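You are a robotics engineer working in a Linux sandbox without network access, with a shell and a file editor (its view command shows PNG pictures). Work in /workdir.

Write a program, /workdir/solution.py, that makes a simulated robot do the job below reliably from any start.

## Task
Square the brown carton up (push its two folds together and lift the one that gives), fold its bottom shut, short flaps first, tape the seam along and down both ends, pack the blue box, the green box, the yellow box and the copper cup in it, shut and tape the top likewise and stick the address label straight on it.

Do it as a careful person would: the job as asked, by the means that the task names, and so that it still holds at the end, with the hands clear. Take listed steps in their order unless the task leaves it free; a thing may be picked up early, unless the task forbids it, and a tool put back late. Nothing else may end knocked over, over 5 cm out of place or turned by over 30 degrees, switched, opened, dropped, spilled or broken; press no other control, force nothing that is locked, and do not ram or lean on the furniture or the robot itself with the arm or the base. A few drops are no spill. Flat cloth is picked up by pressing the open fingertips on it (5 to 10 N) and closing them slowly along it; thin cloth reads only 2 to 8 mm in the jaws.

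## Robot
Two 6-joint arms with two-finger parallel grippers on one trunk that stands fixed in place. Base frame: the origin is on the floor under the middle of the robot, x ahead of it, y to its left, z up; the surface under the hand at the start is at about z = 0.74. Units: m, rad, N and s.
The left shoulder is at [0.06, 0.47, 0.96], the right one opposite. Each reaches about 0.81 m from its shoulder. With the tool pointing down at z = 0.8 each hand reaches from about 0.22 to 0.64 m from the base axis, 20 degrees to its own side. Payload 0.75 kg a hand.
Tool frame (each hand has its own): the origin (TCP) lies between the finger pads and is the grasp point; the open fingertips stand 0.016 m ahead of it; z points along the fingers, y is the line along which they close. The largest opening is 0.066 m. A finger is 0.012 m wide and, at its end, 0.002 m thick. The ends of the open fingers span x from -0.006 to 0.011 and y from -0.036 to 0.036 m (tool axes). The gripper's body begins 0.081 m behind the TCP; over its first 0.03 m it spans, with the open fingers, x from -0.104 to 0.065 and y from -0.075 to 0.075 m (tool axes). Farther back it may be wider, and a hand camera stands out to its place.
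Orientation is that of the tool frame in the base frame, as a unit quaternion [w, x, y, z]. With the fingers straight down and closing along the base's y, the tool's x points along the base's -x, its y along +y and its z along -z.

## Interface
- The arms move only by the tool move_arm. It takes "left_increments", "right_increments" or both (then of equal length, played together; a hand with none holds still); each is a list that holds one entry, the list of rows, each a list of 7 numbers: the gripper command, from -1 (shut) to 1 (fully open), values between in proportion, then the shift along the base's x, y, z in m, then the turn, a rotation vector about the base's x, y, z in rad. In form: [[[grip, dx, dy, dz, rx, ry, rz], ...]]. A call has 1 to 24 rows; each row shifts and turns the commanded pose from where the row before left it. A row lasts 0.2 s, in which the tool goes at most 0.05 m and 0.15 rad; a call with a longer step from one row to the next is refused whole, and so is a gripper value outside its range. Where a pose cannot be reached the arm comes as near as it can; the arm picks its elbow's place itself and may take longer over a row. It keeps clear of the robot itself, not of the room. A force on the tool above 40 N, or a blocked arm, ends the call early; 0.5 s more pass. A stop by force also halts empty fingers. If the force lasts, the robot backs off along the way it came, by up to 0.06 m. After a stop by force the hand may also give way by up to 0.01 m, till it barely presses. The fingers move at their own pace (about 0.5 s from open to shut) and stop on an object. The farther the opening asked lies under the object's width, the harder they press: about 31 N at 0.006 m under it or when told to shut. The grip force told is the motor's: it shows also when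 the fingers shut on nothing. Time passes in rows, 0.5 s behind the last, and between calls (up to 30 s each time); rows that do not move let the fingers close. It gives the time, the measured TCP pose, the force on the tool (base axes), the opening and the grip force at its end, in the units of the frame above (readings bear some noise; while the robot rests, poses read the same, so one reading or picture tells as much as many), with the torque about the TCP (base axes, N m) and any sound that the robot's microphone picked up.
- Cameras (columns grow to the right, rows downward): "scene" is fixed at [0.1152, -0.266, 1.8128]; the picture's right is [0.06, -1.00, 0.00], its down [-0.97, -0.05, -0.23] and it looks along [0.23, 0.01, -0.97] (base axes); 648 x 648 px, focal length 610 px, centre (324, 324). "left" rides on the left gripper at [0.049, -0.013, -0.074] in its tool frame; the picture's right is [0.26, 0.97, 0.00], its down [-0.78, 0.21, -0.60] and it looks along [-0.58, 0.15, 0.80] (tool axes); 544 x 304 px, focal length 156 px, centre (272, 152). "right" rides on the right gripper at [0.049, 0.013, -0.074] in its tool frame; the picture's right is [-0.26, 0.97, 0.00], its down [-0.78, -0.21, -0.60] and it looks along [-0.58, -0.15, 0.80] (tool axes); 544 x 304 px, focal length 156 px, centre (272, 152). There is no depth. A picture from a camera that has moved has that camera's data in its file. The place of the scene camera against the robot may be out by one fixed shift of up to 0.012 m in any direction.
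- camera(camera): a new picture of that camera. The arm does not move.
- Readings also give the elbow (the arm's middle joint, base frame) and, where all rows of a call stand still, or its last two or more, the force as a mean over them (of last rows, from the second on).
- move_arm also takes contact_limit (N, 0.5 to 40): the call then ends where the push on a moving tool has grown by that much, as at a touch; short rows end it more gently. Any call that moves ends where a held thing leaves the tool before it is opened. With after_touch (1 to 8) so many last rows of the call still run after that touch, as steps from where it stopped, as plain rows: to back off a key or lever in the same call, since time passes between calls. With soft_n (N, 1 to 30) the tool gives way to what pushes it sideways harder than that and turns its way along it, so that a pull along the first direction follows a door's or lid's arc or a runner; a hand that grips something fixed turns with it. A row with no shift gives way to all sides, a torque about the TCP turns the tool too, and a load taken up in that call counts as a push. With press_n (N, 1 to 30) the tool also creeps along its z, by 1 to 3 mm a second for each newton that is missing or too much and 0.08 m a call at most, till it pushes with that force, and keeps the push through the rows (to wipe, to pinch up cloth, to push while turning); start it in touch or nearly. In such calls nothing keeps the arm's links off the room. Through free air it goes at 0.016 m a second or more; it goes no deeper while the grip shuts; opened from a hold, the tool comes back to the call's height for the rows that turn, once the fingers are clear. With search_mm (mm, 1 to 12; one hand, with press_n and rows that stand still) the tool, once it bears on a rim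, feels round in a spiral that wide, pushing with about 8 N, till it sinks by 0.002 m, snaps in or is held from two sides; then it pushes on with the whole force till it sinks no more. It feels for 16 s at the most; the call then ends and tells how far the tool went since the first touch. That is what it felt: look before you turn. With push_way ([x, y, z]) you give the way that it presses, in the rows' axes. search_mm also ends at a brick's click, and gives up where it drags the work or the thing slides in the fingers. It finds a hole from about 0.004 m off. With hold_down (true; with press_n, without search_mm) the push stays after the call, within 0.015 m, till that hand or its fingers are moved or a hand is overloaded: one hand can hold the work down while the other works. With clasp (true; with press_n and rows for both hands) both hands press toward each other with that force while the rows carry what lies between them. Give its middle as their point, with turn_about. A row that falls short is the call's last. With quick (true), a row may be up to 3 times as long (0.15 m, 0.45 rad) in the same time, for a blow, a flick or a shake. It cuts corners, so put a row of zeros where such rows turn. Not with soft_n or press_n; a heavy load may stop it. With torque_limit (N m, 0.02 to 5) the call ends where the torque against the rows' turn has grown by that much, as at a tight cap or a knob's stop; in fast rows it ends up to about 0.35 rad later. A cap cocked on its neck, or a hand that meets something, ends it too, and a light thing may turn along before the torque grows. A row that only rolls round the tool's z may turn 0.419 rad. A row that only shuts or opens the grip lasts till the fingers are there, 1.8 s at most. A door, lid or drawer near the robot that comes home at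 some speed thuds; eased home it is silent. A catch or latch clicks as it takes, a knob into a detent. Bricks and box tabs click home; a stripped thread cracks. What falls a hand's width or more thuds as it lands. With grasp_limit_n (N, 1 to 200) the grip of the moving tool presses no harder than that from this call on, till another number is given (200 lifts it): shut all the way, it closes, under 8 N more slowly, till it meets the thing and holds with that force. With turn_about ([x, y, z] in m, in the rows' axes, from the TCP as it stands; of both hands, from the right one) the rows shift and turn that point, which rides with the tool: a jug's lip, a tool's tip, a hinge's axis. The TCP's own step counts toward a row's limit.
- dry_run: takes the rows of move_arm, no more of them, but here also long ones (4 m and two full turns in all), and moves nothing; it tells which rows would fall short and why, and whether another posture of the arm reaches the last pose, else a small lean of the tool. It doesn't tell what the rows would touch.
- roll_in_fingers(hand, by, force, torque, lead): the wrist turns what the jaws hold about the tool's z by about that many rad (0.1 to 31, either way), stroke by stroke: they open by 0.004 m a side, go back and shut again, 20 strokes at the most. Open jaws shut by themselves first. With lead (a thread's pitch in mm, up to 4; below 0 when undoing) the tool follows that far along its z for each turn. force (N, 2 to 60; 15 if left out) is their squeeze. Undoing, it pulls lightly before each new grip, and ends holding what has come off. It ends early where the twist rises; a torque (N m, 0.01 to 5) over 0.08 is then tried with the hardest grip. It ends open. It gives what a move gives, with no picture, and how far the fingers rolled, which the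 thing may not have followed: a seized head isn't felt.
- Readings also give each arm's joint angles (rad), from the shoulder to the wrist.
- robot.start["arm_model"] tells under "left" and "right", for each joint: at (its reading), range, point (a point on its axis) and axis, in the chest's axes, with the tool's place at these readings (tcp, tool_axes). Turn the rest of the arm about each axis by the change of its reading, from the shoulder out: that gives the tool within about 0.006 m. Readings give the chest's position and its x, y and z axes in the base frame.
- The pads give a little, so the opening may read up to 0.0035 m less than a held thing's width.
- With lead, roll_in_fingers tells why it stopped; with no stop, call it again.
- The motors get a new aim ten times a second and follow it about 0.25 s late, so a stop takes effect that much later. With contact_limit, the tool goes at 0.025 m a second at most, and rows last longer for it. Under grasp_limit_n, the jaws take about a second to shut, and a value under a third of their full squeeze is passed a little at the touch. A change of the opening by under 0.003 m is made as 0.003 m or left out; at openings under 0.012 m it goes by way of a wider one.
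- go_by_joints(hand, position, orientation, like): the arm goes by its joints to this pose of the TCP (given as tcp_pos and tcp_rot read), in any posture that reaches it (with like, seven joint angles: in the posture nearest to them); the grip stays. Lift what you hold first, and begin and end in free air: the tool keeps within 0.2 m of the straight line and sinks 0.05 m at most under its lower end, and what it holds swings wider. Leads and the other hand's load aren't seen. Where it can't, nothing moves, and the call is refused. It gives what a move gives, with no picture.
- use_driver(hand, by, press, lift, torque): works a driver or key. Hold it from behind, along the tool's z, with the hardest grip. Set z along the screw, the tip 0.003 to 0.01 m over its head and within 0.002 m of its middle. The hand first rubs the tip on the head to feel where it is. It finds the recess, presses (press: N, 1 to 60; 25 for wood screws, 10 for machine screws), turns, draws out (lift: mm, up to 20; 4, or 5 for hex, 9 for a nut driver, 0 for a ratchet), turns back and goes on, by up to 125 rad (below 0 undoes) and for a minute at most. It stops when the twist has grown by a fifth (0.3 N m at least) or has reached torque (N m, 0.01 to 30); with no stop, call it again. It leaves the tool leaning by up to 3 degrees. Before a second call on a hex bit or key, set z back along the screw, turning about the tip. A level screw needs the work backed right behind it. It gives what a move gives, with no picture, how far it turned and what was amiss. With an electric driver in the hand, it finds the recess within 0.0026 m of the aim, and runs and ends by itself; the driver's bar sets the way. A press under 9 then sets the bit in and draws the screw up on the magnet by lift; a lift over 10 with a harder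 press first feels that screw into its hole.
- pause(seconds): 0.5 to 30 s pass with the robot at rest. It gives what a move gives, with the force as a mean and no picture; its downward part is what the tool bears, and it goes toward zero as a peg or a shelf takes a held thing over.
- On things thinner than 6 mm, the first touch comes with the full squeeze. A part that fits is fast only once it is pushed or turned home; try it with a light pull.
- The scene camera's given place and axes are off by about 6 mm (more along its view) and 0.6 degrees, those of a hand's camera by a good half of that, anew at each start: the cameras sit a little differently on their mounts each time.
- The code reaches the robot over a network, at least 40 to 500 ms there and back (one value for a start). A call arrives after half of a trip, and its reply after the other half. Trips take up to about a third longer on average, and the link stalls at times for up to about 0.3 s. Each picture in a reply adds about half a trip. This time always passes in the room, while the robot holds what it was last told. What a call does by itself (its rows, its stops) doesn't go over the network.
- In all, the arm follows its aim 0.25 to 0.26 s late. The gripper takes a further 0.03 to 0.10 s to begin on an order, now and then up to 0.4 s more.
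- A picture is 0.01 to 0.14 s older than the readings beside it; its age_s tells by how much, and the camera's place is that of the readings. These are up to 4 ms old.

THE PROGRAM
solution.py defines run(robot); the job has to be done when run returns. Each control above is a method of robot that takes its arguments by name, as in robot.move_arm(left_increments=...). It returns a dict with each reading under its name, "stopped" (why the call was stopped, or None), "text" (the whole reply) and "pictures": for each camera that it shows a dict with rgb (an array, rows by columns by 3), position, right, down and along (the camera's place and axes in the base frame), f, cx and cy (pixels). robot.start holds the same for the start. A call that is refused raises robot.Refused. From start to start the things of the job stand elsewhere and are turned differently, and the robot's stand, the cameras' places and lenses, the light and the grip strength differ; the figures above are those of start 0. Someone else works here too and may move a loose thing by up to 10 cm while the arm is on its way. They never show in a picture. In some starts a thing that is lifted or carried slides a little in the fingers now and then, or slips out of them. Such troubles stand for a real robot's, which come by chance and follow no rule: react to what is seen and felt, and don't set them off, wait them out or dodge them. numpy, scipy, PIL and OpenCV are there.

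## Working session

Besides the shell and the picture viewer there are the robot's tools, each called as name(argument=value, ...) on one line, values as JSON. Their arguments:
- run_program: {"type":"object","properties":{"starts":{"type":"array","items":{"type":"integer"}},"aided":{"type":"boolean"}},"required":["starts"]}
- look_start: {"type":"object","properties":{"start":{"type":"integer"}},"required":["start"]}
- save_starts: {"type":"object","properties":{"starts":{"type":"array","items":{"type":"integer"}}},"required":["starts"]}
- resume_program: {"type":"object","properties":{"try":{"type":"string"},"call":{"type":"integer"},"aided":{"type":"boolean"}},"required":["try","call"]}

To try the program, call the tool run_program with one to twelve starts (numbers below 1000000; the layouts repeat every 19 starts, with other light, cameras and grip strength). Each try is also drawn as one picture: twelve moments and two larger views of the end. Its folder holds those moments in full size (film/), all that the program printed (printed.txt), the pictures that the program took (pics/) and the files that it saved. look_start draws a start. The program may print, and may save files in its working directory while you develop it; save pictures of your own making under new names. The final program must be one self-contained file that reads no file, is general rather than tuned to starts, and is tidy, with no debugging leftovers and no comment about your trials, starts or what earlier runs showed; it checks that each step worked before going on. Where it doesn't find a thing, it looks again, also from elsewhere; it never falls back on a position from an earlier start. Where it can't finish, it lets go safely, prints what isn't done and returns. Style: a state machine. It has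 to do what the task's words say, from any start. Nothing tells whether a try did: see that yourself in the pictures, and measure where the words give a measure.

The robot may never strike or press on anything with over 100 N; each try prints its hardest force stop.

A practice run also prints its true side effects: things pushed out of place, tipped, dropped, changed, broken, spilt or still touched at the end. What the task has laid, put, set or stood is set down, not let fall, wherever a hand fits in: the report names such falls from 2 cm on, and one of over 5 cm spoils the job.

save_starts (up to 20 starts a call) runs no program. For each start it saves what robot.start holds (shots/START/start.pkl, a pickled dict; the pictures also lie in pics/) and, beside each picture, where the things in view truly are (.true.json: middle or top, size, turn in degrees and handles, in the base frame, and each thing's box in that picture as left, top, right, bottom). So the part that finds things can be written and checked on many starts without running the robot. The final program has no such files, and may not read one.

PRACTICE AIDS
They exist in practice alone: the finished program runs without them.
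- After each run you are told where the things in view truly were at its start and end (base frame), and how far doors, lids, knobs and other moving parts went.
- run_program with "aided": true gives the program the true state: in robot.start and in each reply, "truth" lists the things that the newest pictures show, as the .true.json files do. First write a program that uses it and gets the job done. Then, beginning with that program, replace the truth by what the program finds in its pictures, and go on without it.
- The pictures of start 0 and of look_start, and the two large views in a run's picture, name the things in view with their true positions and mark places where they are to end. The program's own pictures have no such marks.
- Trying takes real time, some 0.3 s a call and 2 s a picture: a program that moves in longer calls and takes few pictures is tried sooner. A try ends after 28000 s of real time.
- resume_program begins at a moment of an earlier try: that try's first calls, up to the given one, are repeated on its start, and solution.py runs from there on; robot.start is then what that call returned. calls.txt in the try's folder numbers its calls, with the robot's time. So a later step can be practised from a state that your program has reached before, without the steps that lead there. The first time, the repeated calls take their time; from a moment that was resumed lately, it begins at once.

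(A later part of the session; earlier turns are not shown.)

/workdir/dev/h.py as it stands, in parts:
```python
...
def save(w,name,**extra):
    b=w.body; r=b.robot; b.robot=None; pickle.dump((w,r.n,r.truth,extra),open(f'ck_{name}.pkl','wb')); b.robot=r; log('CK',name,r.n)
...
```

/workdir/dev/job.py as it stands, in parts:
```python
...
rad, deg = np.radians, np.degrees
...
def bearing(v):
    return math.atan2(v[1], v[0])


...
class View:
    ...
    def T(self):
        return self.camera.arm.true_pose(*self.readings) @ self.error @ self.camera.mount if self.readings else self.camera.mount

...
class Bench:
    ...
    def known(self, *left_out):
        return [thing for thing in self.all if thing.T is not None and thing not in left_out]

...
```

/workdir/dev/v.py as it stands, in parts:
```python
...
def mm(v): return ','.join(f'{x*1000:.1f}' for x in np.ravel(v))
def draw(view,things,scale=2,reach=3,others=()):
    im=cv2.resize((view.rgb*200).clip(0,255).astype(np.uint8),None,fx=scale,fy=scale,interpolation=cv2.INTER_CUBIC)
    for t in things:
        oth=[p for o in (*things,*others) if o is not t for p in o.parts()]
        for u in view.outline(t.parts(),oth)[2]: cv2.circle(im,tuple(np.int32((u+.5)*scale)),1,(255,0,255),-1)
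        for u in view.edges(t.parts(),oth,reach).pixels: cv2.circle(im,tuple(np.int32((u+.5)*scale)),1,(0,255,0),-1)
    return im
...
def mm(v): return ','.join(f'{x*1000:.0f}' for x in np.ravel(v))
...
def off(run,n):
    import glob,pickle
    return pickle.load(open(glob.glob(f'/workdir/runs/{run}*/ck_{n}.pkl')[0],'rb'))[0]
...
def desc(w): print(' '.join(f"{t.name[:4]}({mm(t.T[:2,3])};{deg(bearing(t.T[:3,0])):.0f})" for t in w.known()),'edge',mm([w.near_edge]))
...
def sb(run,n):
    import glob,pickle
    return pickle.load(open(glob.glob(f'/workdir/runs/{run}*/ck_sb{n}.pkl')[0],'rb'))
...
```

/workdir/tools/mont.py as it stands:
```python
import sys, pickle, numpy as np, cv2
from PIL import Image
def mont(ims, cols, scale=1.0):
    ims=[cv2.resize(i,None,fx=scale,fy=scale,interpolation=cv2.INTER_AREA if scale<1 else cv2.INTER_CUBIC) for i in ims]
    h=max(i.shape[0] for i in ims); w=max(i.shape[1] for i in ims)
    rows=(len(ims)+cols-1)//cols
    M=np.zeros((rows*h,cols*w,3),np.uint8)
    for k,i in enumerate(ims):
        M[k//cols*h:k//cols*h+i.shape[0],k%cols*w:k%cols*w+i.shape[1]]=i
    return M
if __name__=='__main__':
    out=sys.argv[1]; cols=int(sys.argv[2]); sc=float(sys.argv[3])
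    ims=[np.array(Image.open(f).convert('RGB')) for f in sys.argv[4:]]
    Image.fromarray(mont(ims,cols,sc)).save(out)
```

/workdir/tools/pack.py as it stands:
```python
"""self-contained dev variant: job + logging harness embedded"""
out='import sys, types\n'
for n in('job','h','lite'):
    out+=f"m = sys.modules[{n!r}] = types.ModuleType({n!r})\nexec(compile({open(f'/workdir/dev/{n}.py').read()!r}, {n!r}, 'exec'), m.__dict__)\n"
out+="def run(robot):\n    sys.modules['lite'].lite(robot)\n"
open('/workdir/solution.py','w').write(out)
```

```bash
cd /workdir; cat src/50_bench.py src/45_seeing.py
```

```text
# ---------------------------------------------------------------- knowing the table

HOMES = [vec(swing, pitch, bend, 0, math.pi - pitch - bend, 0)
         for swing, pitch, bend in ((-0.6, -0.6, 1.9), (-0.6, -0.7, 2.25), (-1.2, -0.7, 2.25), (-1.8, -0.7, 2.25))]
JOINT_SPREAD = rad([1.5, 1, 1, 4, 2, 3])
BEFORE_LOOKING = [(pose((0.5, 0, TABLE)), (0.5, 0.8, 0.09)), (pose((0.75, -0.2, 0.87), turn(Y * 0.3)), (0.14, 0.3, 0.2))]


def choose_home(arm, eye):
    """The joint angles at which the idle arm hides the least of the table from the scene camera."""
    points = np.mgrid[0.25:0.62:0.04, -0.45:0.33:0.04, 0.75:0.91:0.15].reshape(3, -1).T
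    return min(HOMES, key=lambda q: np.any([entry(part(*box), eye, points) < 1 for box in arm.boxes(q)], 0).mean().round(2))


class Bench:
    """The things on the table, and the cameras that keep track of them."""

    def __init__(self, body):
        self.body = body
        self.cameras = {arm: Camera(arm) for arm in (None, *body.arms)}
        self.carton, self.feeder, self.gun, self.leaflet = Carton(angle=FLAT), Feeder(), Gun(), Leaflet()
        self.items, self.label = make_items(), Thing("label", 2 * LABEL_HALF, WHITE)
        self.area = self.near_edge = self.spots = None
        self.unknown = BEFORE_LOOKING
        self.eye = np.array(body.robot.start["pictures"]["scene"]["position"])
        for arm in body.arms:
            arm.home = choose_home(arm, self.eye)

    @property
    def all(self):
        return [self.carton, self.feeder, self.gun, *self.items, self.leaflet]

    def known(self, *left_out):
        return [thing for thing in self.all if thing.T is not None and thing not in left_out]

    def solids(self, *left_out):
        fixed = [ROBOT_PLATE, ROBOT_POST, *ARM_FEET, (pose(self.eye), np.full(3, 0.05)), *self.unknown]
        return Solids(fixed + [box for thing in self.known(*left_out) for box in thing.boxes()])

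    def lasting(self):
        """The solids that cannot be got out of the carton's way."""
        return self.solids(self.carton, *(item for item in self.items if not item.stuck))

    def park(self, *arms):
        for arm in arms or self.body.arms:
            if not arm.parked:
                self.body.travel(arm, arm.home + arm.offsets, self.solids())

    def look(self, arm=None):
        """A view from the scene camera or from that of an arm."""
        camera = self.cameras[arm]
        picture = self.body.call("camera", camera=camera.name)["pictures"][camera.name]
        screens = [box for other in self.body.arms if other is not arm for box in other.boxes(load=NO_LOAD)]
        return View(camera, picture, [ROBOT_PLATE] + screens)

    def agreement(self, thing, view):
        return view.agreement(thing, [piece for other in self.known(thing) for piece in other.parts()])

    def refine(self, thing, view, *knobs):
        """Fit the thing to the view; True if it is then seen where it is thought to be."""
        adjust([view], [thing], [table_knob(thing), *knobs], self.known(thing))
        share, count = self.agreement(thing, view)
        return share > 0.55 and count > 12

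    def search(self, thing, view, within=np.inf):
        """Look for the thing in the view, within some distance of where it was; if it is not there, its pose is kept."""
        before = thing.T
        thing.T = pose((0.4, -0.1, TABLE)) if before is None else before
        area = self.area & (np.linalg.norm((GRID - thing.T[:3, 3])[..., :2], axis=-1) < within)
        others = self.known(thing) if thing is self.leaflet else self.known(self.carton, *self.items) if thing in self.items else []
        fixed = [piece for other in others for piece in other.parts()]
        for _ in range(2):
            match = view.search(thing, thing.guesses(*thing.T[:2, 3]), area, fixed)
        if match > thing.least_match and (thing is self.leaflet or self.refine(thing, view)):
            return True
        thing.T = before
        return False

    def locate(self, thing, view, within=np.inf):
        """Bring the thing's pose up to date; False if the view does not show it."""
        before = thing.T
        if self.refine(thing, view):
            return True
        thing.T = before
        return self.search(thing, view, within)

    def look_closely(self, arm, thing, within=0.012):
        """Bring the thing's pose up to date with the camera of the hand that is over it. If that does not show it,
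        it has to be found from elsewhere, and that is then believed."""
        before = thing.T
        thing.missed = not self.locate(thing, self.look(arm), 0.13) and not thing.missed
        if thing.missed or np.linalg.norm((thing.T - before)[:3, 3]) > within:
            raise Setback(f"the {thing.name} is not where it was")

    def hunt(self, thing):
        """Look for the thing with the hands' cameras, ever farther from where it was."""
        for spread in np.linspace(0.02, 0.2, 8):
            target = np.clip(thing.T[:3, 3] + CHANCE.normal(0, spread, 3), (0.3, -0.45, TABLE), (0.55, 0.35, TABLE))
            arm = self.body.left if target[1] > 0 else self.body.right
            self.park(self.body.other(arm))
            if self.locate(thing, self.peek(arm, target), 0.13 + 4 * spread):
                return self.park()
        raise Setback(f"the {thing.name} is not to be seen")

    def refresh(self):
        """Get the arms out of sight and bring all that the scene camera shows up to date."""
        self.park()
        view, carton = self.look(), self.carton
        if not self.fit_carton(view):
            raise Setback("the carton is not to be seen")
        for thing in self.known(carton, self.leaflet):
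            share, count = self.agreement(thing, view)
            if (thing.missed or share < 0.5 and count > 25) and not self.locate(thing, view) and thing.missed:
                self.hunt(thing)
        return view

    def glance(self):
        """Fit the carton anew while a hand is on it; it is then known to be near where it was."""
        carton, kept = self.carton, copy.deepcopy(vars(self.carton))
        if not self.refine(carton, self.look(), *self.carton_knobs()):
            vars(carton).update(kept)

    def confirm(self, thing):
        """Before a hand touches the thing: make sure that nobody has moved it."""
        share, count = self.agreement(thing, self.look())
        if share < 0.45 and count > 25:
            raise Setback(f"the {thing.name} is not where it was")

    def fit_best(self, view, guesses, favour):
        """Fit the carton from each guess and keep the best fit, the first by some favour; tells how well it agrees.
        A fit counts less if the carton would have turned far by itself, or have its walls pushed through each other."""
        carton, fits, known = self.carton, [], self.carton.last_move or [self.carton.T]
        for guess in guesses:
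            vars(carton).update(vars(guess))
            for _ in range(2):
                self.refine(carton, view, *self.carton_knobs())
            doubt = 0.1 * min(abs(turn_between(T, carton.T)) for T in known) - min(carton.angle, 0)
            fits.append((self.agreement(carton, view)[0] + (0 if fits else favour), doubt, carton.as_if()))
            if fits[-1][0] - doubt > 0.9:
                break
        share, _, best = max(fits, key=lambda fit: fit[0] - fit[1])
        best.angle = best.angle if best.angle > rad(5) else FLAT
        vars(carton).update(vars(best))
        return share

    def fit_flaps(self):
        """Find out how far the upper long flaps are shut; False, and nothing is changed, if no angles agree with the view."""
        before, angles = self.carton.as_if(), itertools.product(rad([90, 55, 25, 0]), repeat=2)
        found = self.fit_best(self.look(), [before.with_flaps(True, *pair) for pair in angles], 0.1) > 0.65
        if not found:
            vars(self.carton).update(vars(before))
        return found

    def carton_knobs(self):
        carton = self.carton
        loose = [key for key in FLAPS if carton.angle > rad(20) and carton.long[key] != SQUARE]
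        return [flap_knob(carton.long, key, 0.05) for key in loose] + [number_knob(carton, "angle", 0.2 * (not carton.rigid), carton.angle)]

    def fit_carton(self, view):
        """Fit place and, while the tube can still shear, angle of the carton: from where it was, else from anywhere,
        else with its flaps otherwise. It rests on the face that it was on before or after its last move."""
        before = self.carton.as_if()

        def searched(model, angles):
            for angle, T in itertools.product([model.angle, *rad([] if model.rigid else angles)], model.last_move or [model.T]):
                guess = model.as_if(T, angle)
                view.search(guess, guess.guesses(*T[:2, 3]), self.area, [])
                yield guess

        refolded = (guess for short, long in rad([(0, 0), (90, 0), (90, 55), (90, 90)])
                    for guess in searched(before.with_flaps(False, short, short).with_flaps(True, long, long), [] if long else [70, 110]))
        found = (self.fit_best(view, itertools.chain([before.as_if()], searched(before, [90, 70, 50, 30, 15, 110, 2])), 0.1) > 0.7
                 or before.angle > rad(60) and self.fit_best(view, refolded, 0) > 0.75)
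        if found:
            self.carton.last_move = ()
        else:
            vars(self.carton).update(vars(before))
        return found

    def seen_near(self, T):
        """The pose in which the carton is seen while it is being rolled through T."""
        carton = self.carton.as_if(T)
        adjust([self.look()], [carton], [pose_knob(carton, "T", T, (0.01, 0.02, 0.02, 0.3, 0.03, 0.1))], self.known(self.carton), (20, 12, 6, 3))
        return carton.T

    def find_table(self, view):
        """The cells that belong to the table, and where its near edge is."""
        bright = cv2.morphologyEx(np.uint8(view.on_table(view.mask(WHITE)) > 0.5), cv2.MORPH_OPEN, np.ones((5, 5)))
        self.near_edge = GRID_X[np.argmax(bright[:, (GRID_Y > -0.4) & (GRID_Y < 0.3)].mean(1) > 0.2)]
        self.area = (GRID[..., 0] > self.near_edge - 0.02) & (GRID[..., 0] < 0.75) & (GRID[..., 1] < 0.45)

    def find_spots(self, views):
        """The spots at which an item stands safely on the table, whose left edge is found by the views' votes."""
        rows = (GRID_X > self.near_edge + 0.03) & (GRID_X < 0.6)
        bright = sum(view.on_table(view.mask(WHITE))[rows].sum(0) for view in views)
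        seen = sum(view.on_table(1 - view.mask(DARK))[rows].sum(0) for view in views)
        left_edge = GRID_Y[(GRID_Y > 0.25) & (bright <= 0.45 * seen)].min(initial=GRID_Y[-1])
        spots = GRID[::6, ::6].reshape(-1, 3)
        x, y = spots[:, :2].T
        self.spots = spots[(x > self.near_edge + 0.06) & (x < 0.56) & (y > -0.16) & (y < min(left_edge - 0.055, 0.36))]

    def peek(self, arm, target, facing=Z):
        """Look at a point of a surface that faces some way with a hand's camera, from a place chosen by chance."""
        solids = self.solids()
        for _ in range(1000):
            way = heading(bearing(target - arm.shoulder) + CHANCE.uniform(-1.6, 1.6))
            R = leaning(way, CHANCE.uniform(0, 0.9)) @ turn(Z * CHANCE.uniform(-1.5, 1.5))
            sight = R @ unit(vec(-0.3, 0, 1))
            T = pose(target + sight * CHANCE.uniform(0.14, 0.26) / min(sight[2], -0.5), R)
            seen_from = unit((T @ self.cameras[arm].mount)[:3, 3] - target) if facing is not Z else Z
            choice = seen_from @ facing > 0.45 and arm.choose(T[None, None], np.zeros(1), solids, FULL_OPENING)
            if choice and choice.score > 0.6:
                try:
                    self.body.travel(arm, choice.joints[0], solids)
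                except Setback:
                    continue
                self.body.grip(arm, FULL_OPENING)
                return self.look(arm)
        raise Setback(f"the {arm.side} camera has no place to look from")

    def arm_knobs(self, arm):
        return [number_knob(arm, "offsets", JOINT_SPREAD, np.zeros(6)),
                pose_knob(arm, "base", arm.read_base, [0.004] * 3 + [0.003, 0.003, 0], arm.read_base)]

    def camera_knob(self, arm):
        camera = self.cameras[arm]
        if arm is None:
            return pose_knob(camera, "mount", camera.given, [0.01] * 3 + [0.01] * 3, camera.given)
        return pose_knob(camera, "mount", pose(FINGERTIP), [0.0002] * 3 + [0.005] * 3)

    def vote(self, thing, views):
        """Unless the views agree well on the thing's place, each may propose another."""
        def support():
            shares, counts = np.array([self.agreement(thing, view) for view in views]).T
            return shares @ counts / (counts.sum() + 20), thing.T

        best = (-1, None) if thing.T is None else support()
        for view in views:
            if best[0] < 0.33 and self.search(thing, view):
                adjust(views, [thing], [table_knob(thing)], self.known(thing))
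                best = max(best, support(), key=lambda fit: fit[0])
        thing.T = best[1]
        if thing.T is None:
            raise Setback(f"the {thing.name} is not to be seen")

    def survey(self):
        """Find all things, and learn from many views of them how arms and cameras differ from their readings."""
        body = self.body
        self.park()
        scene = self.look()
        self.find_table(scene)
        for thing in self.all:
            self.search(thing, scene)
        if self.carton.T is None:
            raise Setback("the carton is not to be seen")
        self.unknown = BEFORE_LOOKING[:1 if self.leaflet.T is not None else 2]
        left_fold, right_fold = apply(self.carton.T, [(-0.11, -HALF_WIDTH, 0), (0.26, -HALF_WIDTH, 0)])
        targets = {body.right: [(left_fold + right_fold) / 2] * 7 + [right_fold - Y * 0.08] * 3,
                   body.left: [left_fold] * 7 + [left_fold + Y * 0.18] * 3}
        views = [scene]
        for arm, points in targets.items():
            mine = []
            for point in points:
                mine.append(self.peek(arm, point))
                if len(mine) <= 3:
                    adjust(mine[-1:], [Fingers(arm)], [pose_knob(self.cameras[arm], "mount", pose(), [0.003] * 3 + [0] * 3)])
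            self.park(arm)
            adjust(mine, [self.carton], self.arm_knobs(arm), reaches=(40, 25, 15, 8))
            views += mine
        if self.agreement(self.carton, self.look())[0] < 0.55:
            raise Setback("the carton was moved")
        self.calibrate(views, (8, 5))
        for thing in (self.feeder, self.gun, *self.items):
            self.vote(thing, views)
        self.calibrate(views, (5, 3, 3))
        if np.median([self.agreement(self.carton, view)[0] for view in views]) < 0.7:
            raise Setback("the cameras do not agree")
        for view in views:
            if self.search(self.leaflet, view):
                break
        self.find_table(scene)
        self.find_spots([view for view in views if view.camera.arm is not body.right])
        self.unknown = []
        body.rebase(*body.arms)

    def calibrate(self, views, reaches):
        things = self.known(self.leaflet)
        knobs = [knob for arm in self.body.arms for knob in self.arm_knobs(arm)]
        adjust(views, things, knobs + [self.camera_knob(arm) for arm in self.cameras] + [table_knob(thing) for thing in things],
               reaches=reaches)
# ---------------------------------------------------------------- seeing

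CELL = 0.004
GRID_X, GRID_Y = np.arange(0.1, 0.85, CELL), np.arange(-0.85, 0.55, CELL)
GRID = np.stack(np.meshgrid(GRID_X, GRID_Y, [TABLE], indexing="ij"), -1)[:, :, 0]
Edges = namedtuple("Edges", "index local pixels normals expected")


def rim(piece, eye):
    """The edges that make a part's outline as seen from the eye, in its unit shape."""
    hull = piece.hull
    front = hull.equations @ np.linalg.solve(piece.M, np.append(eye, 1)) > 0
    faces, opposite = np.nonzero(front[:, None] & ~front[hull.neighbors])
    return hull.points[hull.simplices[faces[:, None], (opposite[:, None] + (1, 2)) % 3]]


def entry(piece, eye, points):
    """At what share of the way from the eye to each point a part begins; infinite where the ray misses it."""
    planes = piece.hull.equations @ np.linalg.inv(piece.M)
    rate = (points - eye) @ planes[:, :3].T + 1e-12
    share = -(planes @ np.append(eye, 1)) / rate
    first, last = np.where(rate < 0, share, 0).max(1), np.where(rate > 0, share, np.inf).min(1)
    return np.where(first < last, first, np.inf)


def sample(image, pixels):
    pixels = pixels.astype(np.float32).clip(-9, 9999)
    return cv2.remap(image, pixels[..., 0], pixels[..., 1], cv2.INTER_LINEAR)


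class Camera:
    """Where a camera sits, in the base frame or on an arm's tool, and what white looks like to it."""

    def __init__(self, arm=None):
        self.arm, self.name = arm, arm.side if arm else "scene"
        self.mount = self.given = self.white = None


class View:
    """A picture, with the readings that place it and the boxes of the robot that may hide things in it."""

    def __init__(self, camera, picture, screens):
        self.camera, self.screens = camera, [part(T, half) for T, half in screens]
        self.focus, self.centre = picture["f"], vec(picture["cx"], picture["cy"]) - 0.5
        self.readings, self.error = camera.arm and (camera.arm.read_joints, camera.arm.read_pose), pose()
        rgb = picture["rgb"].astype(np.float32)
        if camera.mount is None:
            given = pose(picture["position"], axes(picture["along"], x=picture["right"]))
            camera.mount = camera.given = np.linalg.inv(camera.arm.read_pose) @ given if camera.arm else given
            seen = self.on_table(rgb)[(GRID_X > 0.25) & (GRID_X < 0.55)].reshape(-1, 3)
            light = seen.min(1)
            camera.white = np.median(seen[light >= np.quantile(light[light > 0], 0.85)], 0)
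        self.rgb = cv2.GaussianBlur(rgb / camera.white, (0, 0), 0.6)
        self.hsv = cv2.cvtColor(self.rgb, cv2.COLOR_RGB2HSV)
        self.hsv[..., 0] = (self.hsv[..., 0] + 60) % 360 - 60

    @property
    def T(self):
        return self.camera.arm.true_pose(*self.readings) @ self.error @ self.camera.mount if self.readings else self.camera.mount

    def project(self, points):
        seen = apply(np.linalg.inv(self.T), points)
        return self.centre + self.focus * seen[..., :2] / seen[..., 2:].clip(1e-4)

    def mask(self, tint):
        tint = SHADED_YELLOW if tint == YELLOW and self.readings else tint
        return ((self.hsv >= tint.low) & (self.hsv <= tint.high)).all(-1).astype(np.float32)

    def on_table(self, image):
        """The picture laid onto the table's grid."""
        return sample(image, self.project(GRID))

    def cover(self, piece, origin, shape):
        """The cells of a grid on the table that a part hides."""
        eye, points = self.T[:3, 3], apply(piece.M, piece.hull.points)
        shadow = eye + (points - eye) * ((eye[2] - TABLE) / (eye[2] - points[:, 2:]).clip(0.01))
        outline = cv2.convexHull(np.int32(16 * (shadow - origin)[:, 1::-1] / CELL))
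        return cv2.fillConvexPoly(np.zeros(shape, np.uint8), outline, 1, shift=4) > 0

    def outline(self, parts, others):
        """Points on the outline of the parts that ought to show: their part, their place on it and the way out."""
        T, eye, found = self.T, self.T[:3, 3], []
        for i, piece in enumerate(parts):
            for a, b in rim(piece, eye) if piece.tint else ():
                rays = unit(apply(piece.M, [a, b]) - eye)
                normal = unit(np.cross(*rays))
                normal *= np.sign(normal @ (eye - apply(piece.M, piece.hull.points.mean(0))))
                count = math.ceil(np.linalg.norm(rays[1] - rays[0]) * self.focus / 4 - 0.25)
                found += [(i, *local, *normal) for local in a + (b - a) * (np.arange(count)[:, None] + 0.5) / max(count, 1)]
        found = np.array(found)
        index, local, normals = found[:, 0].astype(int), found[:, 1:4], found[:, 4:]
        points = on_parts(parts, index, local)
        beside = points + normals * 2.5 * np.linalg.norm(points - eye, axis=1, keepdims=True) / self.focus
        pixels = self.project(points)
        shows = ((pixels > 3) & (pixels < np.array(self.rgb.shape[1::-1]) - 4)).all(1)
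        for piece in parts + others + self.screens:
            alike = np.array([mine.tint == piece.tint for mine in parts])[index]
            shows &= entry(piece, eye, beside) > np.where(alike, 1e9, 0.99)
        return index[shows], local[shows], pixels[shows], unit(normals[shows] @ T[:3, :2])

    def edges(self, parts, others, reach):
        """Where the outline of the parts is in fact, if within reach (px) of where it is expected."""
        index, local, pixels, normals = self.outline(parts, others)
        found, open_ = np.zeros(len(index), bool), np.ones(len(index), bool)
        offsets = np.arange(-reach - 3, reach + 3.1, 0.5)
        for tint in {parts[i].tint for i in index}:
            mine = np.array([piece.tint == tint for piece in parts])[index]
            lines = pixels[mine, None] + normals[mine, None] * offsets[:, None]
            level, inside = sample(self.rgb, lines) @ tint.mix, sample(self.mask(tint), lines) > 0.4
            shaded = sample(self.mask(DARK) if self.readings and tint not in (DARK, WHITE) else 0 * self.rgb[..., 0], lines) > 0.5
            drop = level[:, 4:-8] - level[:, 8:-4]
            fits = (inside[:, 1:-11] | inside[:, 3:-9]) & ~inside[:, 12:] & ~shaded[:, 12:] & (drop > 0.04)
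            rows, best = np.arange(len(drop)), np.where(fits, drop, 0).argmax(1).clip(1, drop.shape[1] - 2)
            before, peak, after = (drop[rows, best + step] for step in (-1, 0, 1))
            shift = offsets[6 + best] + 0.25 * ((after - before) / (2 * peak - before - after).clip(1e-6)).clip(-2, 2)
            pixels[mine] += normals[mine] * shift[:, None]
            found[mine], open_[mine] = fits[rows, best], ~shaded[:, len(offsets) // 2 + 6]
        return Edges(index[found], local[found], pixels[found], normals[found], np.count_nonzero(open_ | found))

    def misses(self, parts, edges):
        return ((self.project(on_parts(parts, edges.index, edges.local)) - edges.pixels) * edges.normals).sum(1)

    def agreement(self, thing, others):
        """The share of the thing's outline that is seen where it should be, and how many points of it ought to show."""
        parts = thing.parts()
        edges = self.edges(parts, others, 3)
        return np.count_nonzero(np.abs(self.misses(parts, edges)) < 2) / max(edges.expected, 1), edges.expected

    def search(self, thing, poses, area, others):
        """Slide the thing, from each of the poses, over the area's cells; put it where its colours match best."""
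        size, best, seen = 161, (0.0, poses[0]), {}
        taken = np.any([self.cover(piece, GRID[0, 0], area.shape) for piece in others] + [np.zeros_like(area)], 0)
        for thing.T in poses:
            parts = thing.parts()
            origin = thing.T[:3, 3] - CELL * (size // 2)
            covers = [self.cover(piece, origin, (size, size)) for piece in parts]
            score = 0
            for tint in {piece.tint for piece in parts if piece.tint}:
                if tint not in seen:
                    seen[tint] = self.on_table(self.mask(tint)) * ~taken
                inside = np.zeros((size, size), bool)
                for piece, cover in zip(parts, covers):
                    inside[cover] = piece.tint == tint
                around = cv2.dilate(np.uint8(inside), np.ones((9, 9))) > inside
                kernel = np.float32(inside / max(inside.sum(), 1) - around / max(around.sum(), 1))
                score = score + cv2.filter2D(seen[tint], -1, kernel, borderType=cv2.BORDER_CONSTANT)
            cell = np.unravel_index(np.argmax(score * area), area.shape)
            if score[cell] > best[0]:
                best = (score[cell], moved(thing.T, flat(GRID[cell] - thing.T[:3, 3])))
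        thing.T = best[1]
        return best[0]


def on_parts(parts, index, local):
    M = np.array([piece.M for piece in parts])[index]
    return np.einsum("nij,nj->ni", M[:, :3, :3], local) + M[:, :3, 3]


# Something that a fit may change: put(values) sets it, now holds its present values, spread tells how large they likely are.
Knob = namedtuple("Knob", "put now spread")


def number_knob(owner, name, spread, expected):
    return Knob(lambda values: setattr(owner, name, expected + values.reshape(np.shape(expected))),
                np.atleast_1d(getattr(owner, name) - expected), np.atleast_1d(spread))


def flap_knob(flaps, key, spread):
    present = flaps[key]
    return Knob(lambda values: flaps.update({key: present + values[0]}), np.zeros(1), vec(spread))


def pose_knob(owner, name, frame, spread, expected=None):
    """Shifts along and turns about the axes of the frame, away from the expected pose (or the present one)."""
    present = np.linalg.inv(frame) @ getattr(owner, name)
    start = present if expected is None else np.linalg.inv(frame) @ expected
    now = present @ np.linalg.inv(start)
    return Knob(lambda values: setattr(owner, name, frame @ pose(values[:3], turn(values[3:])) @ start),
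                np.r_[now[:3, 3], turn_of(now[:3, :3])], np.array(spread))


def table_knob(thing):
    return pose_knob(thing, "T", pose(thing.T[:3, 3]), (0.04, 0.04, 0, 0, 0, 0.2))


def adjust(views, things, knobs, others=(), reaches=(10, 5, 3)):
    """Turn the knobs till the things' outlines lie on the edges seen in the views."""
    spread = np.concatenate([knob.spread for knob in knobs])
    splits = np.cumsum([len(knob.spread) for knob in knobs])[:-1]
    free = np.diag(spread)[spread > 0]
    x = np.concatenate([knob.now for knob in knobs])[spread > 0] / spread[spread > 0]

    def misses(values, sightings):
        for knob, mine in zip(knobs, np.split(values @ free, splits)):
            knob.put(mine)
        parts = {thing: thing.parts() for thing in things}
        return np.concatenate([view.misses(parts[thing], edges) for view, thing, edges in sightings])

    for reach in reaches:
        sightings = [(view, thing, view.edges(thing.parts(), [piece for other in (*things, *others) if other is not thing
                                                              for piece in other.parts()], reach))
                     for view in views for thing in things]
        now = misses(x, sightings)
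        slope = np.column_stack([(misses(x + step, sightings) - now) / 1e-3 for step in 1e-3 * np.eye(len(x))])
        change = np.zeros(len(x))
        for width in reach * vec(1, 0.7, 0.5, 0.35, 0.25, 0.25, 0.25):
            weighted = slope.T / (1 + ((now + slope @ change) / width) ** 2) / (reach / 2) ** 2
            change = -np.linalg.solve(weighted @ slope + np.eye(len(x)), weighted @ now + x)
        x += change
        misses(x, sightings)
```

```bash
cd /workdir && cat dev/v.py | cut -c1-240; for s in 200 202 209 210; do echo == $s; grep -n "SETBACK" runs/178_start$s/log.txt | head -4 | cut -c1-200; done
```

```text
from job import *
import pickle,time,sys
from PIL import Image
sys.path.insert(0,'/workdir/tools'); from mont import mont
np.set_printoptions(precision=2,suppress=True,linewidth=200)
def mm(v): return ','.join(f'{x*1000:.1f}' for x in np.ravel(v))
def draw(view,things,scale=2,reach=3,others=()):
    im=cv2.resize((view.rgb*200).clip(0,255).astype(np.uint8),None,fx=scale,fy=scale,interpolation=cv2.INTER_CUBIC)
    for t in things:
        oth=[p for o in (*things,*others) if o is not t for p in o.parts()]
        for u in view.outline(t.parts(),oth)[2]: cv2.circle(im,tuple(np.int32((u+.5)*scale)),1,(255,0,255),-1)
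        for u in view.edges(t.parts(),oth,reach).pixels: cv2.circle(im,tuple(np.int32((u+.5)*scale)),1,(0,255,0),-1)
    return im
def views_of(D):
    SIDES=("left","right"); arms={s:Arm(s) for s in SIDES}; cams={"scene":Camera(),**{s:Camera(arms[s]) for s in SIDES}}; V=[]
    for d in D:
        for s,a in arms.items(): a.read_joints=d['q'][s]; a.read_pose=d['T'][s]; a.opening=d['w'][s]
        V.append(View(cams[d['cam']],d['P'],[ROBOT_PLATE]+[b for s,a in arms.items() if s!=d['cam'] for b in a.boxes()]))
    return arms,cams,V
def terr(t,Tt):
    n={'carton':'brown carton','tape gun':'red tape gun'}.get(t.name,t.name)
    if n not in Tt: return '-'
    off=90 if 'feeder' in n else 0
    return f"{t.name[:4]}({mm(t.T[:2,3]-Tt[n]['centre'][:2])};{deg(wrap(bearing(t.T[:3,0])-rad(Tt[n]['yaw']+off),math.pi)):.1f})"
def true_things(Tt):
    c=Tt['brown carton']; P={n:vec(*t['centre']) for n,t in Tt.items() if 'centre' in t}
    y0=rad(c['yaw']); C=Carton(angle=FLAT); C.T=resting(*c["centre"][:2],y0,ON_FRONT)
    nm={'brown carton':C.wall(True,-1),'brown carton back wall':C.wall(True,1),'brown carton left wall':C.wall(False,-1),'brown carton right wall':C.wall(False,1)}
    for w,l,s in(('front',1,-1),('back',1,1),('left',0,-1),('right',0,1)):
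        for e,en in((BOTTOM,'bottom'),(TOP,'top')): nm[f'brown carton {w} {en} flap']=C.flap(bool(l),e,s)@pose(Z*FLAP/2)
    A=np.array([(C.T@T)[:3,3] for n,T in nm.items() if n in P]); B=np.array([P[n] for n in nm if n in P])
    a,b=A-A.mean(0),B-B.mean(0); th=math.atan2(np.cross(a,b)[:,2].sum(),(a*b)[:,:2].sum())
    C.T=moved(swung(C.T,A.mean(0),Z*th),flat(B.mean(0)-A.mean(0))); C.res=apply(np.linalg.inv(C.T),B)-np.array([T[:3,3] for n,T in nm.items() if n in P])
    items=make_items()
    for i in items: i.T=i.at(*Tt[i.name]['centre'][:2],rad(Tt[i.name]['yaw']))
    F=Feeder(); t=Tt['label feeder']; F.T=F.at(*t['centre'][:2],rad(t['yaw']-90))
    G=Gun(); t=Tt['red tape gun']; G.T=G.at(*t['centre'][:2],rad(t['yaw']))
    return C,items,F,G
def mm(v): return ','.join(f'{x*1000:.0f}' for x in np.ravel(v))
def why(arm,path,solids,opening=None,load=NO_LOAD,fl=False):
    q,sp=arm.inverse(np.array(path),fl); q=np.unwrap(q,axis=0); g=arm.clearance(q,solids,opening,load)
    print(' spare',mm(sp),'\n gap',mm(g)); [print(f' q{i+1}',','.join(f'{v:.0f}' for v in deg(q[:,i]))) for i in(3,4,5)]
def off(run,n):
    import glob,pickle
    return pickle.load(open(glob.glob(f'/workdir/runs/{run}*/ck_{n}.pkl')[0],'rb'))[0]
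def vj(s,k): return pickle.load(open(f'/tmp/vj_{s}_{k}.pkl','rb'))
def desc(w): print(' '.join(f"{t.name[:4]}({mm(t.T[:2,3])};{deg(bearing(t.T[:3,0])):.0f})" for t in w.known()),'edge',mm([w.near_edge]))
def cd(c): return f"({mm(c.T[:2,3])};{deg(bearing(c.T[:3,0])):.0f};way{c.way[0]};a{deg(c.angle):.0f})"
def sb(run,n):
    import glob,pickle
    return pickle.load(open(glob.glob(f'/workdir/runs/{run}*/ck_sb{n}.pkl')[0],'rb'))
def ctruth(truth): return [(k[13:],mm(t['centre']),t.get('yaw'),t.get('tilt')) for k,t in truth.items() if k=='brown carton' or 'wall' in k]
def ff(v): return ','.join(f'{x:.0f}' for x in v)
== 200
28:  SETBACK 456 a move was stopped ['take_gun', 'go']
36:  SETBACK 502 a move was stopped ['take_gun', 'go']
41:  SETBACK 539 the tape gun is not where it was ['take_gun', 'look_closely']
47:  SETBACK 581 a move was stopped ['take_gun', 'go']
== 202
9:  SETBACK 147 the yellow box is not between the fingers ['store_one', '<genexpr>', 'transfer', 'g', 'take', 'check_hold']
16:  SETBACK 195 the yellow box is not where it was ['store_one', '<genexpr>', 'transfer', 'g', 'take', 'look_closely']
20:  SETBACK 213 the yellow box is not where it was ['store_one', '<genexpr>', 'transfer', 'g', 'take', 'look_closely']
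24:  SETBACK 231 the yellow box is not where it was ['store_one', '<genexpr>', 'transfer', 'g', 'take', 'look_closely']
== 209
97:  SETBACK 1019 the copper cup is not where it was ['pack', 'transfer', 'g', 'take', 'look_closely']
101:  SETBACK 1034 the copper cup is not where it was ['pack', 'transfer', 'g', 'take', 'look_closely']
105:  SETBACK 1049 the copper cup is not where it was ['pack', 'transfer', 'g', 'take', 'look_closely']
109:  SETBACK 1064 the copper cup is not where it was ['pack', 'transfer', 'g', 'take', 'look_closely']
== 210
96:  SETBACK 1002 a move was stopped ['pack', 'g', 'take', 'go']
100:  SETBACK 1024 the copper cup is not where it was ['pack', 'g', 'take', 'look_closely']
104:  SETBACK 1048 the copper cup is not between the fingers ['pack', 'g', 'take', 'check_hold']
108:  SETBACK 1070 the copper cup is not where it was ['pack', 'g', 'take', 'look_closely']
```

```bash
cd /workdir && ls runs/178_start200 | grep -v "^ck_" | head -20; ls runs/178_start200/pics | head -8; cat > /tmp/d1.py <<'EOF'
from v import *
import glob,re
for s in range(200,212):
    run=f'178_start{s}'
    n=int([l.split()[0] for l in open(f'/workdir/runs/{run}/log.txt') if re.match(r'\d+ square',l)][0])
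    j=off(run,n); w=j.bench
    print(s,n,end=' '); desc(w)
    print('    ',*[f"{a.side[0]} off {np.round(deg(a.offsets),1)} base {mm((a.base-a.read_base)[:3,3])}" for a in j.body.arms],'scene',mm((w.cameras[None].mount-w.cameras[None].given)[:3,3]))
EOF
tools/py /tmp/d1.py
```

```text
calls.txt
film
film.png
log.txt
pics
printed.txt
solution.py
000_left.json
000_left.png
000_right.json
000_right.png
000_scene.json
000_scene.png
008_scene.json
008_scene.png
200 96 cart(367,-127;-91) labe(496,183;179) tape(392,-513;2) blue(519,33;5) gree(256,43;74) yell(421,39;66) copp(274,194;9) leaf(632,-206;0) edge 188
     l off [ 0.9  0.2  0.1 -1.6 -1.2  1.1] base -1,0,1 r off [-0.8  0.   0.3  1.   1.5 -0.5] base 1,1,-1 scene 4,-5,0
201 89 cart(336,-87;-60) labe(473,241;163) tape(500,-491;13) blue(474,109;11) gree(317,292;156) yell(330,151;127) copp(244,166;16) leaf(664,-142;0) edge 196
     l off [-1.1  0.1 -0.3  1.4  0.4 -2.9] base 1,6,-1 r off [-2.8  0.1 -0.3 10.  -2.2 -1.7] base -1,-6,1 scene 2,-1,1
202 103 cart(324,-209;-82) labe(463,154;-166) tape(400,-549;25) blue(406,-30;165) gree(275,-24;15) yell(541,-3;33) copp(265,73;8) leaf(628,-170;3) edge 192
     l off [-0.7  0.   1.   1.5 -0.6 -0. ] base 1,2,2 r off [-0.4 -1.4  1.   0.6 -1.4 -1.8] base -1,-1,-15 scene 3,-6,8
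203 96 cart(430,-151;-123) labe(516,202;-168) tape(453,-498;14) blue(492,73;19) gree(247,-52;152) yell(298,117;100) copp(376,92;14) leaf(652,-218;0) edge 192
     l off [ 0.1 -0.2  0.1 -1.9  0.7  0.5] base 2,0,0 r off [ 0.2  0.1 -0.1  0.4 -1.8 -1.9] base -3,0,-1 scene 5,-4,5
204 99 cart(339,-161;-84) labe(572,164;169) tape(423,-510;-3) blue(517,8;95) gree(408,59;16) yell(311,78;21) copp(442,188;15) leaf(624,-370;3) edge 236
     l off [-0.7 -0.   0.1  1.5 -0.7  0.3] base -0,-0,-1 r off [ 0.8 -0.2  0.2 -2.3 -1.6 -1.7] base 0,-0,-1 scene 1,1,10
205 98 cart(338,-88;-80) labe(502,240;180) tape(422,-444;7) blue(518,68;79) gree(363,307;58) yell(419,117;38) copp(285,179;8) leaf(608,-118;9) edge 188
     l off [-0.5  0.2  0.4  0.9  1.5 -3. ] base 3,1,3 r off [ 0.7  0.3  0.1 -2.1 -0.8  0.1] base -2,-0,0 scene -3,-2,5
206 89 cart(535,-238;-99) labe(605,135;-178) tape(487,-663;14) blue(599,-32;112) gree(389,154;133) yell(431,-36;25) copp(342,12;23) leaf(704,-342;6) edge 280
     l off [ 1.5  0.2 -0.1 -3.9 -1.7  1.8] base -3,-1,-0 r off [ 0.6  0.4  0.5 -2.5  0.3 -4.2] base 3,2,2 scene 0,-5,4
207 91 cart(366,-168;-119) labe(552,138;178) tape(403,-562;16) blue(530,-38;88) gree(261,162;143) yell(425,131;121) copp(440,44;24) leaf(580,-170;-3) edge 188
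     l off [-1.2  0.2  0.   3.3  1.9 -2.1] base 1,1,1 r off [ 0.5  0.2 -0.2 -1.7  1.1 -0.6] base -2,-1,-2 scene 4,0,-1
208 90 cart(411,-184;-74) labe(491,155;161) tape(412,-526;11) blue(437,31;6) gree(276,7;118) yell(269,237;38) copp(287,114;2) leaf(628,-134;-12) edge 192
     l off [-0.3  0.   0.4  1.6 -1.2 -3.3] base 1,-1,-0 r off [ 0.7  0.3 -0.1 -2.7 -0.9 -3.5] base -2,0,-0 scene 5,3,10
209 105 cart(368,-261;-81) labe(549,79;176) tape(394,-600;6) blue(390,160;113) gree(284,-29;15) yell(390,-18;109) copp(235,66;20) leaf(584,-410;0) edge 188
     l off [ 1.7 -0.   0.5 -5.9 -0.1 -0.1] base -1,-3,-0 r off [ 0.4 -0.  -0.9 -1.5  2.3  4.3] base -0,3,-4 scene 8,-2,7
210 95 cart(395,-145;-94) labe(562,211;-167) tape(557,-516;-4) blue(542,44;167) gree(363,30;143) yell(375,274;140) copp(394,160;6) leaf(692,-102;3) edge 236
     l off [ 0.   0.  -0.   0.  -1.7  1.4] base -1,1,-0 r off [-0.5  0.  -0.3  1.  -0.6  4.9] base -1,-0,-2 scene 13,-1,-1
211 88 cart(422,-127;-90) labe(550,184;180) tape(449,-512;3) blue(543,45;167) gree(357,35;165) yell(418,163;73) copp(355,262;26) leaf(688,-206;0) edge 232
     l off [ 1.  -0.1 -0.1 -2.4 -1.7  3.9] base -2,-2,-1 r off [-0.4  0.2  0.2  0.5 -0.1 -1.3] base 2,-0,0 scene -2,11,15
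```

```bash
cd /workdir && cat > /tmp/d2.py <<'EOF'
from v import *
ims=[]
for run,n in(('178_start200',539),('178_start202',195),('178_start209',1034),('178_start210',1024)):
    j,_,_,last=sb(run,n); w=j.bench
    print(run); desc(w)
    for v,Ts,c in last:
        print('  ',v.camera.name,{k:mm(T[:2,3])+';%.0f'%deg(bearing(T[:3,0])) for k,T in Ts.items() if T is not None})
    v=last[-1][0]
    Image.fromarray(draw(v,w.known(w.leaflet),2)).save(f'/tmp/o_{run}.png')
EOF
tools/py /tmp/d2.py; tools/py tools/mont.py /tmp/m.png 2 0.9 /tmp/o_178_start200.png /tmp/o_178_start202.png /tmp/o_178_start209.png /tmp/o_178_start210.png
```

```text
178_start200
cart(353,-187;-41) labe(496,183;179) tape(426,-553;21) blue(508,350;120) gree(340,278;120) yell(412,326;120) copp(274,194;9) leaf(632,-206;0) edge 188
   scene {'carton': '352,-189;-41', 'label feeder': '496,183;179', 'tape gun': '426,-553;21', 'blue box': '508,350;120', 'green box': '340,278;120', 'yellow box': '412,326;120', 'copper cup': '274,194;9', 'leaflet': '632,-206;0'}
   right {'carton': '353,-187;-41', 'label feeder': '496,183;179', 'tape gun': '426,-553;21', 'blue box': '508,350;120', 'green box': '340,278;120', 'yellow box': '412,326;120', 'copper cup': '274,194;9', 'leaflet': '632,-206;0'}
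178_start202
cart(324,-209;-82) labe(463,154;-166) tape(400,-549;25) blue(406,-30;165) gree(316,182;0) yell(558,-38;35) copp(340,278;0) leaf(628,-170;3) edge 192
   scene {'carton': '324,-209;-82', 'label feeder': '463,154;-166', 'tape gun': '400,-549;25', 'blue box': '406,-30;165', 'green box': '316,182;0', 'yellow box': '557,-25;34', 'copper cup': '340,278;0', 'leaflet': '628,-170;3'}
   right {'carton': '324,-209;-82', 'label feeder': '463,154;-166', 'tape gun': '400,-549;25', 'blue box': '406,-30;165', 'green box': '316,182;0', 'yellow box': '557,-25;34', 'copper cup': '340,278;0', 'leaflet': '628,-170;3'}
178_start209
cart(381,-218;9) labe(549,79;176) tape(395,-601;5) copp(437,277;-2) leaf(584,-410;0) edge 188
   scene {'carton': '381,-218;9', 'label feeder': '549,79;176', 'tape gun': '395,-601;5', 'copper cup': '437,277;-1', 'leaflet': '584,-410;0'}
   left {'carton': '381,-218;9', 'label feeder': '549,79;176', 'tape gun': '395,-601;5', 'copper cup': '447,289;-3', 'leaflet': '584,-410;0'}
178_start210
cart(405,-217;-4) labe(562,211;-167) tape(558,-493;10) copp(280,-44;11) leaf(692,-102;3) edge 236
   scene {'carton': '405,-217;-4', 'label feeder': '562,211;-167', 'tape gun': '558,-493;10', 'copper cup': '337,-35;1', 'leaflet': '692,-102;3'}
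   right {'carton': '405,-217;-4', 'label feeder': '562,211;-167', 'tape gun': '558,-493;10', 'copper cup': '280,-44;11', 'leaflet': '692,-102;3'}
```

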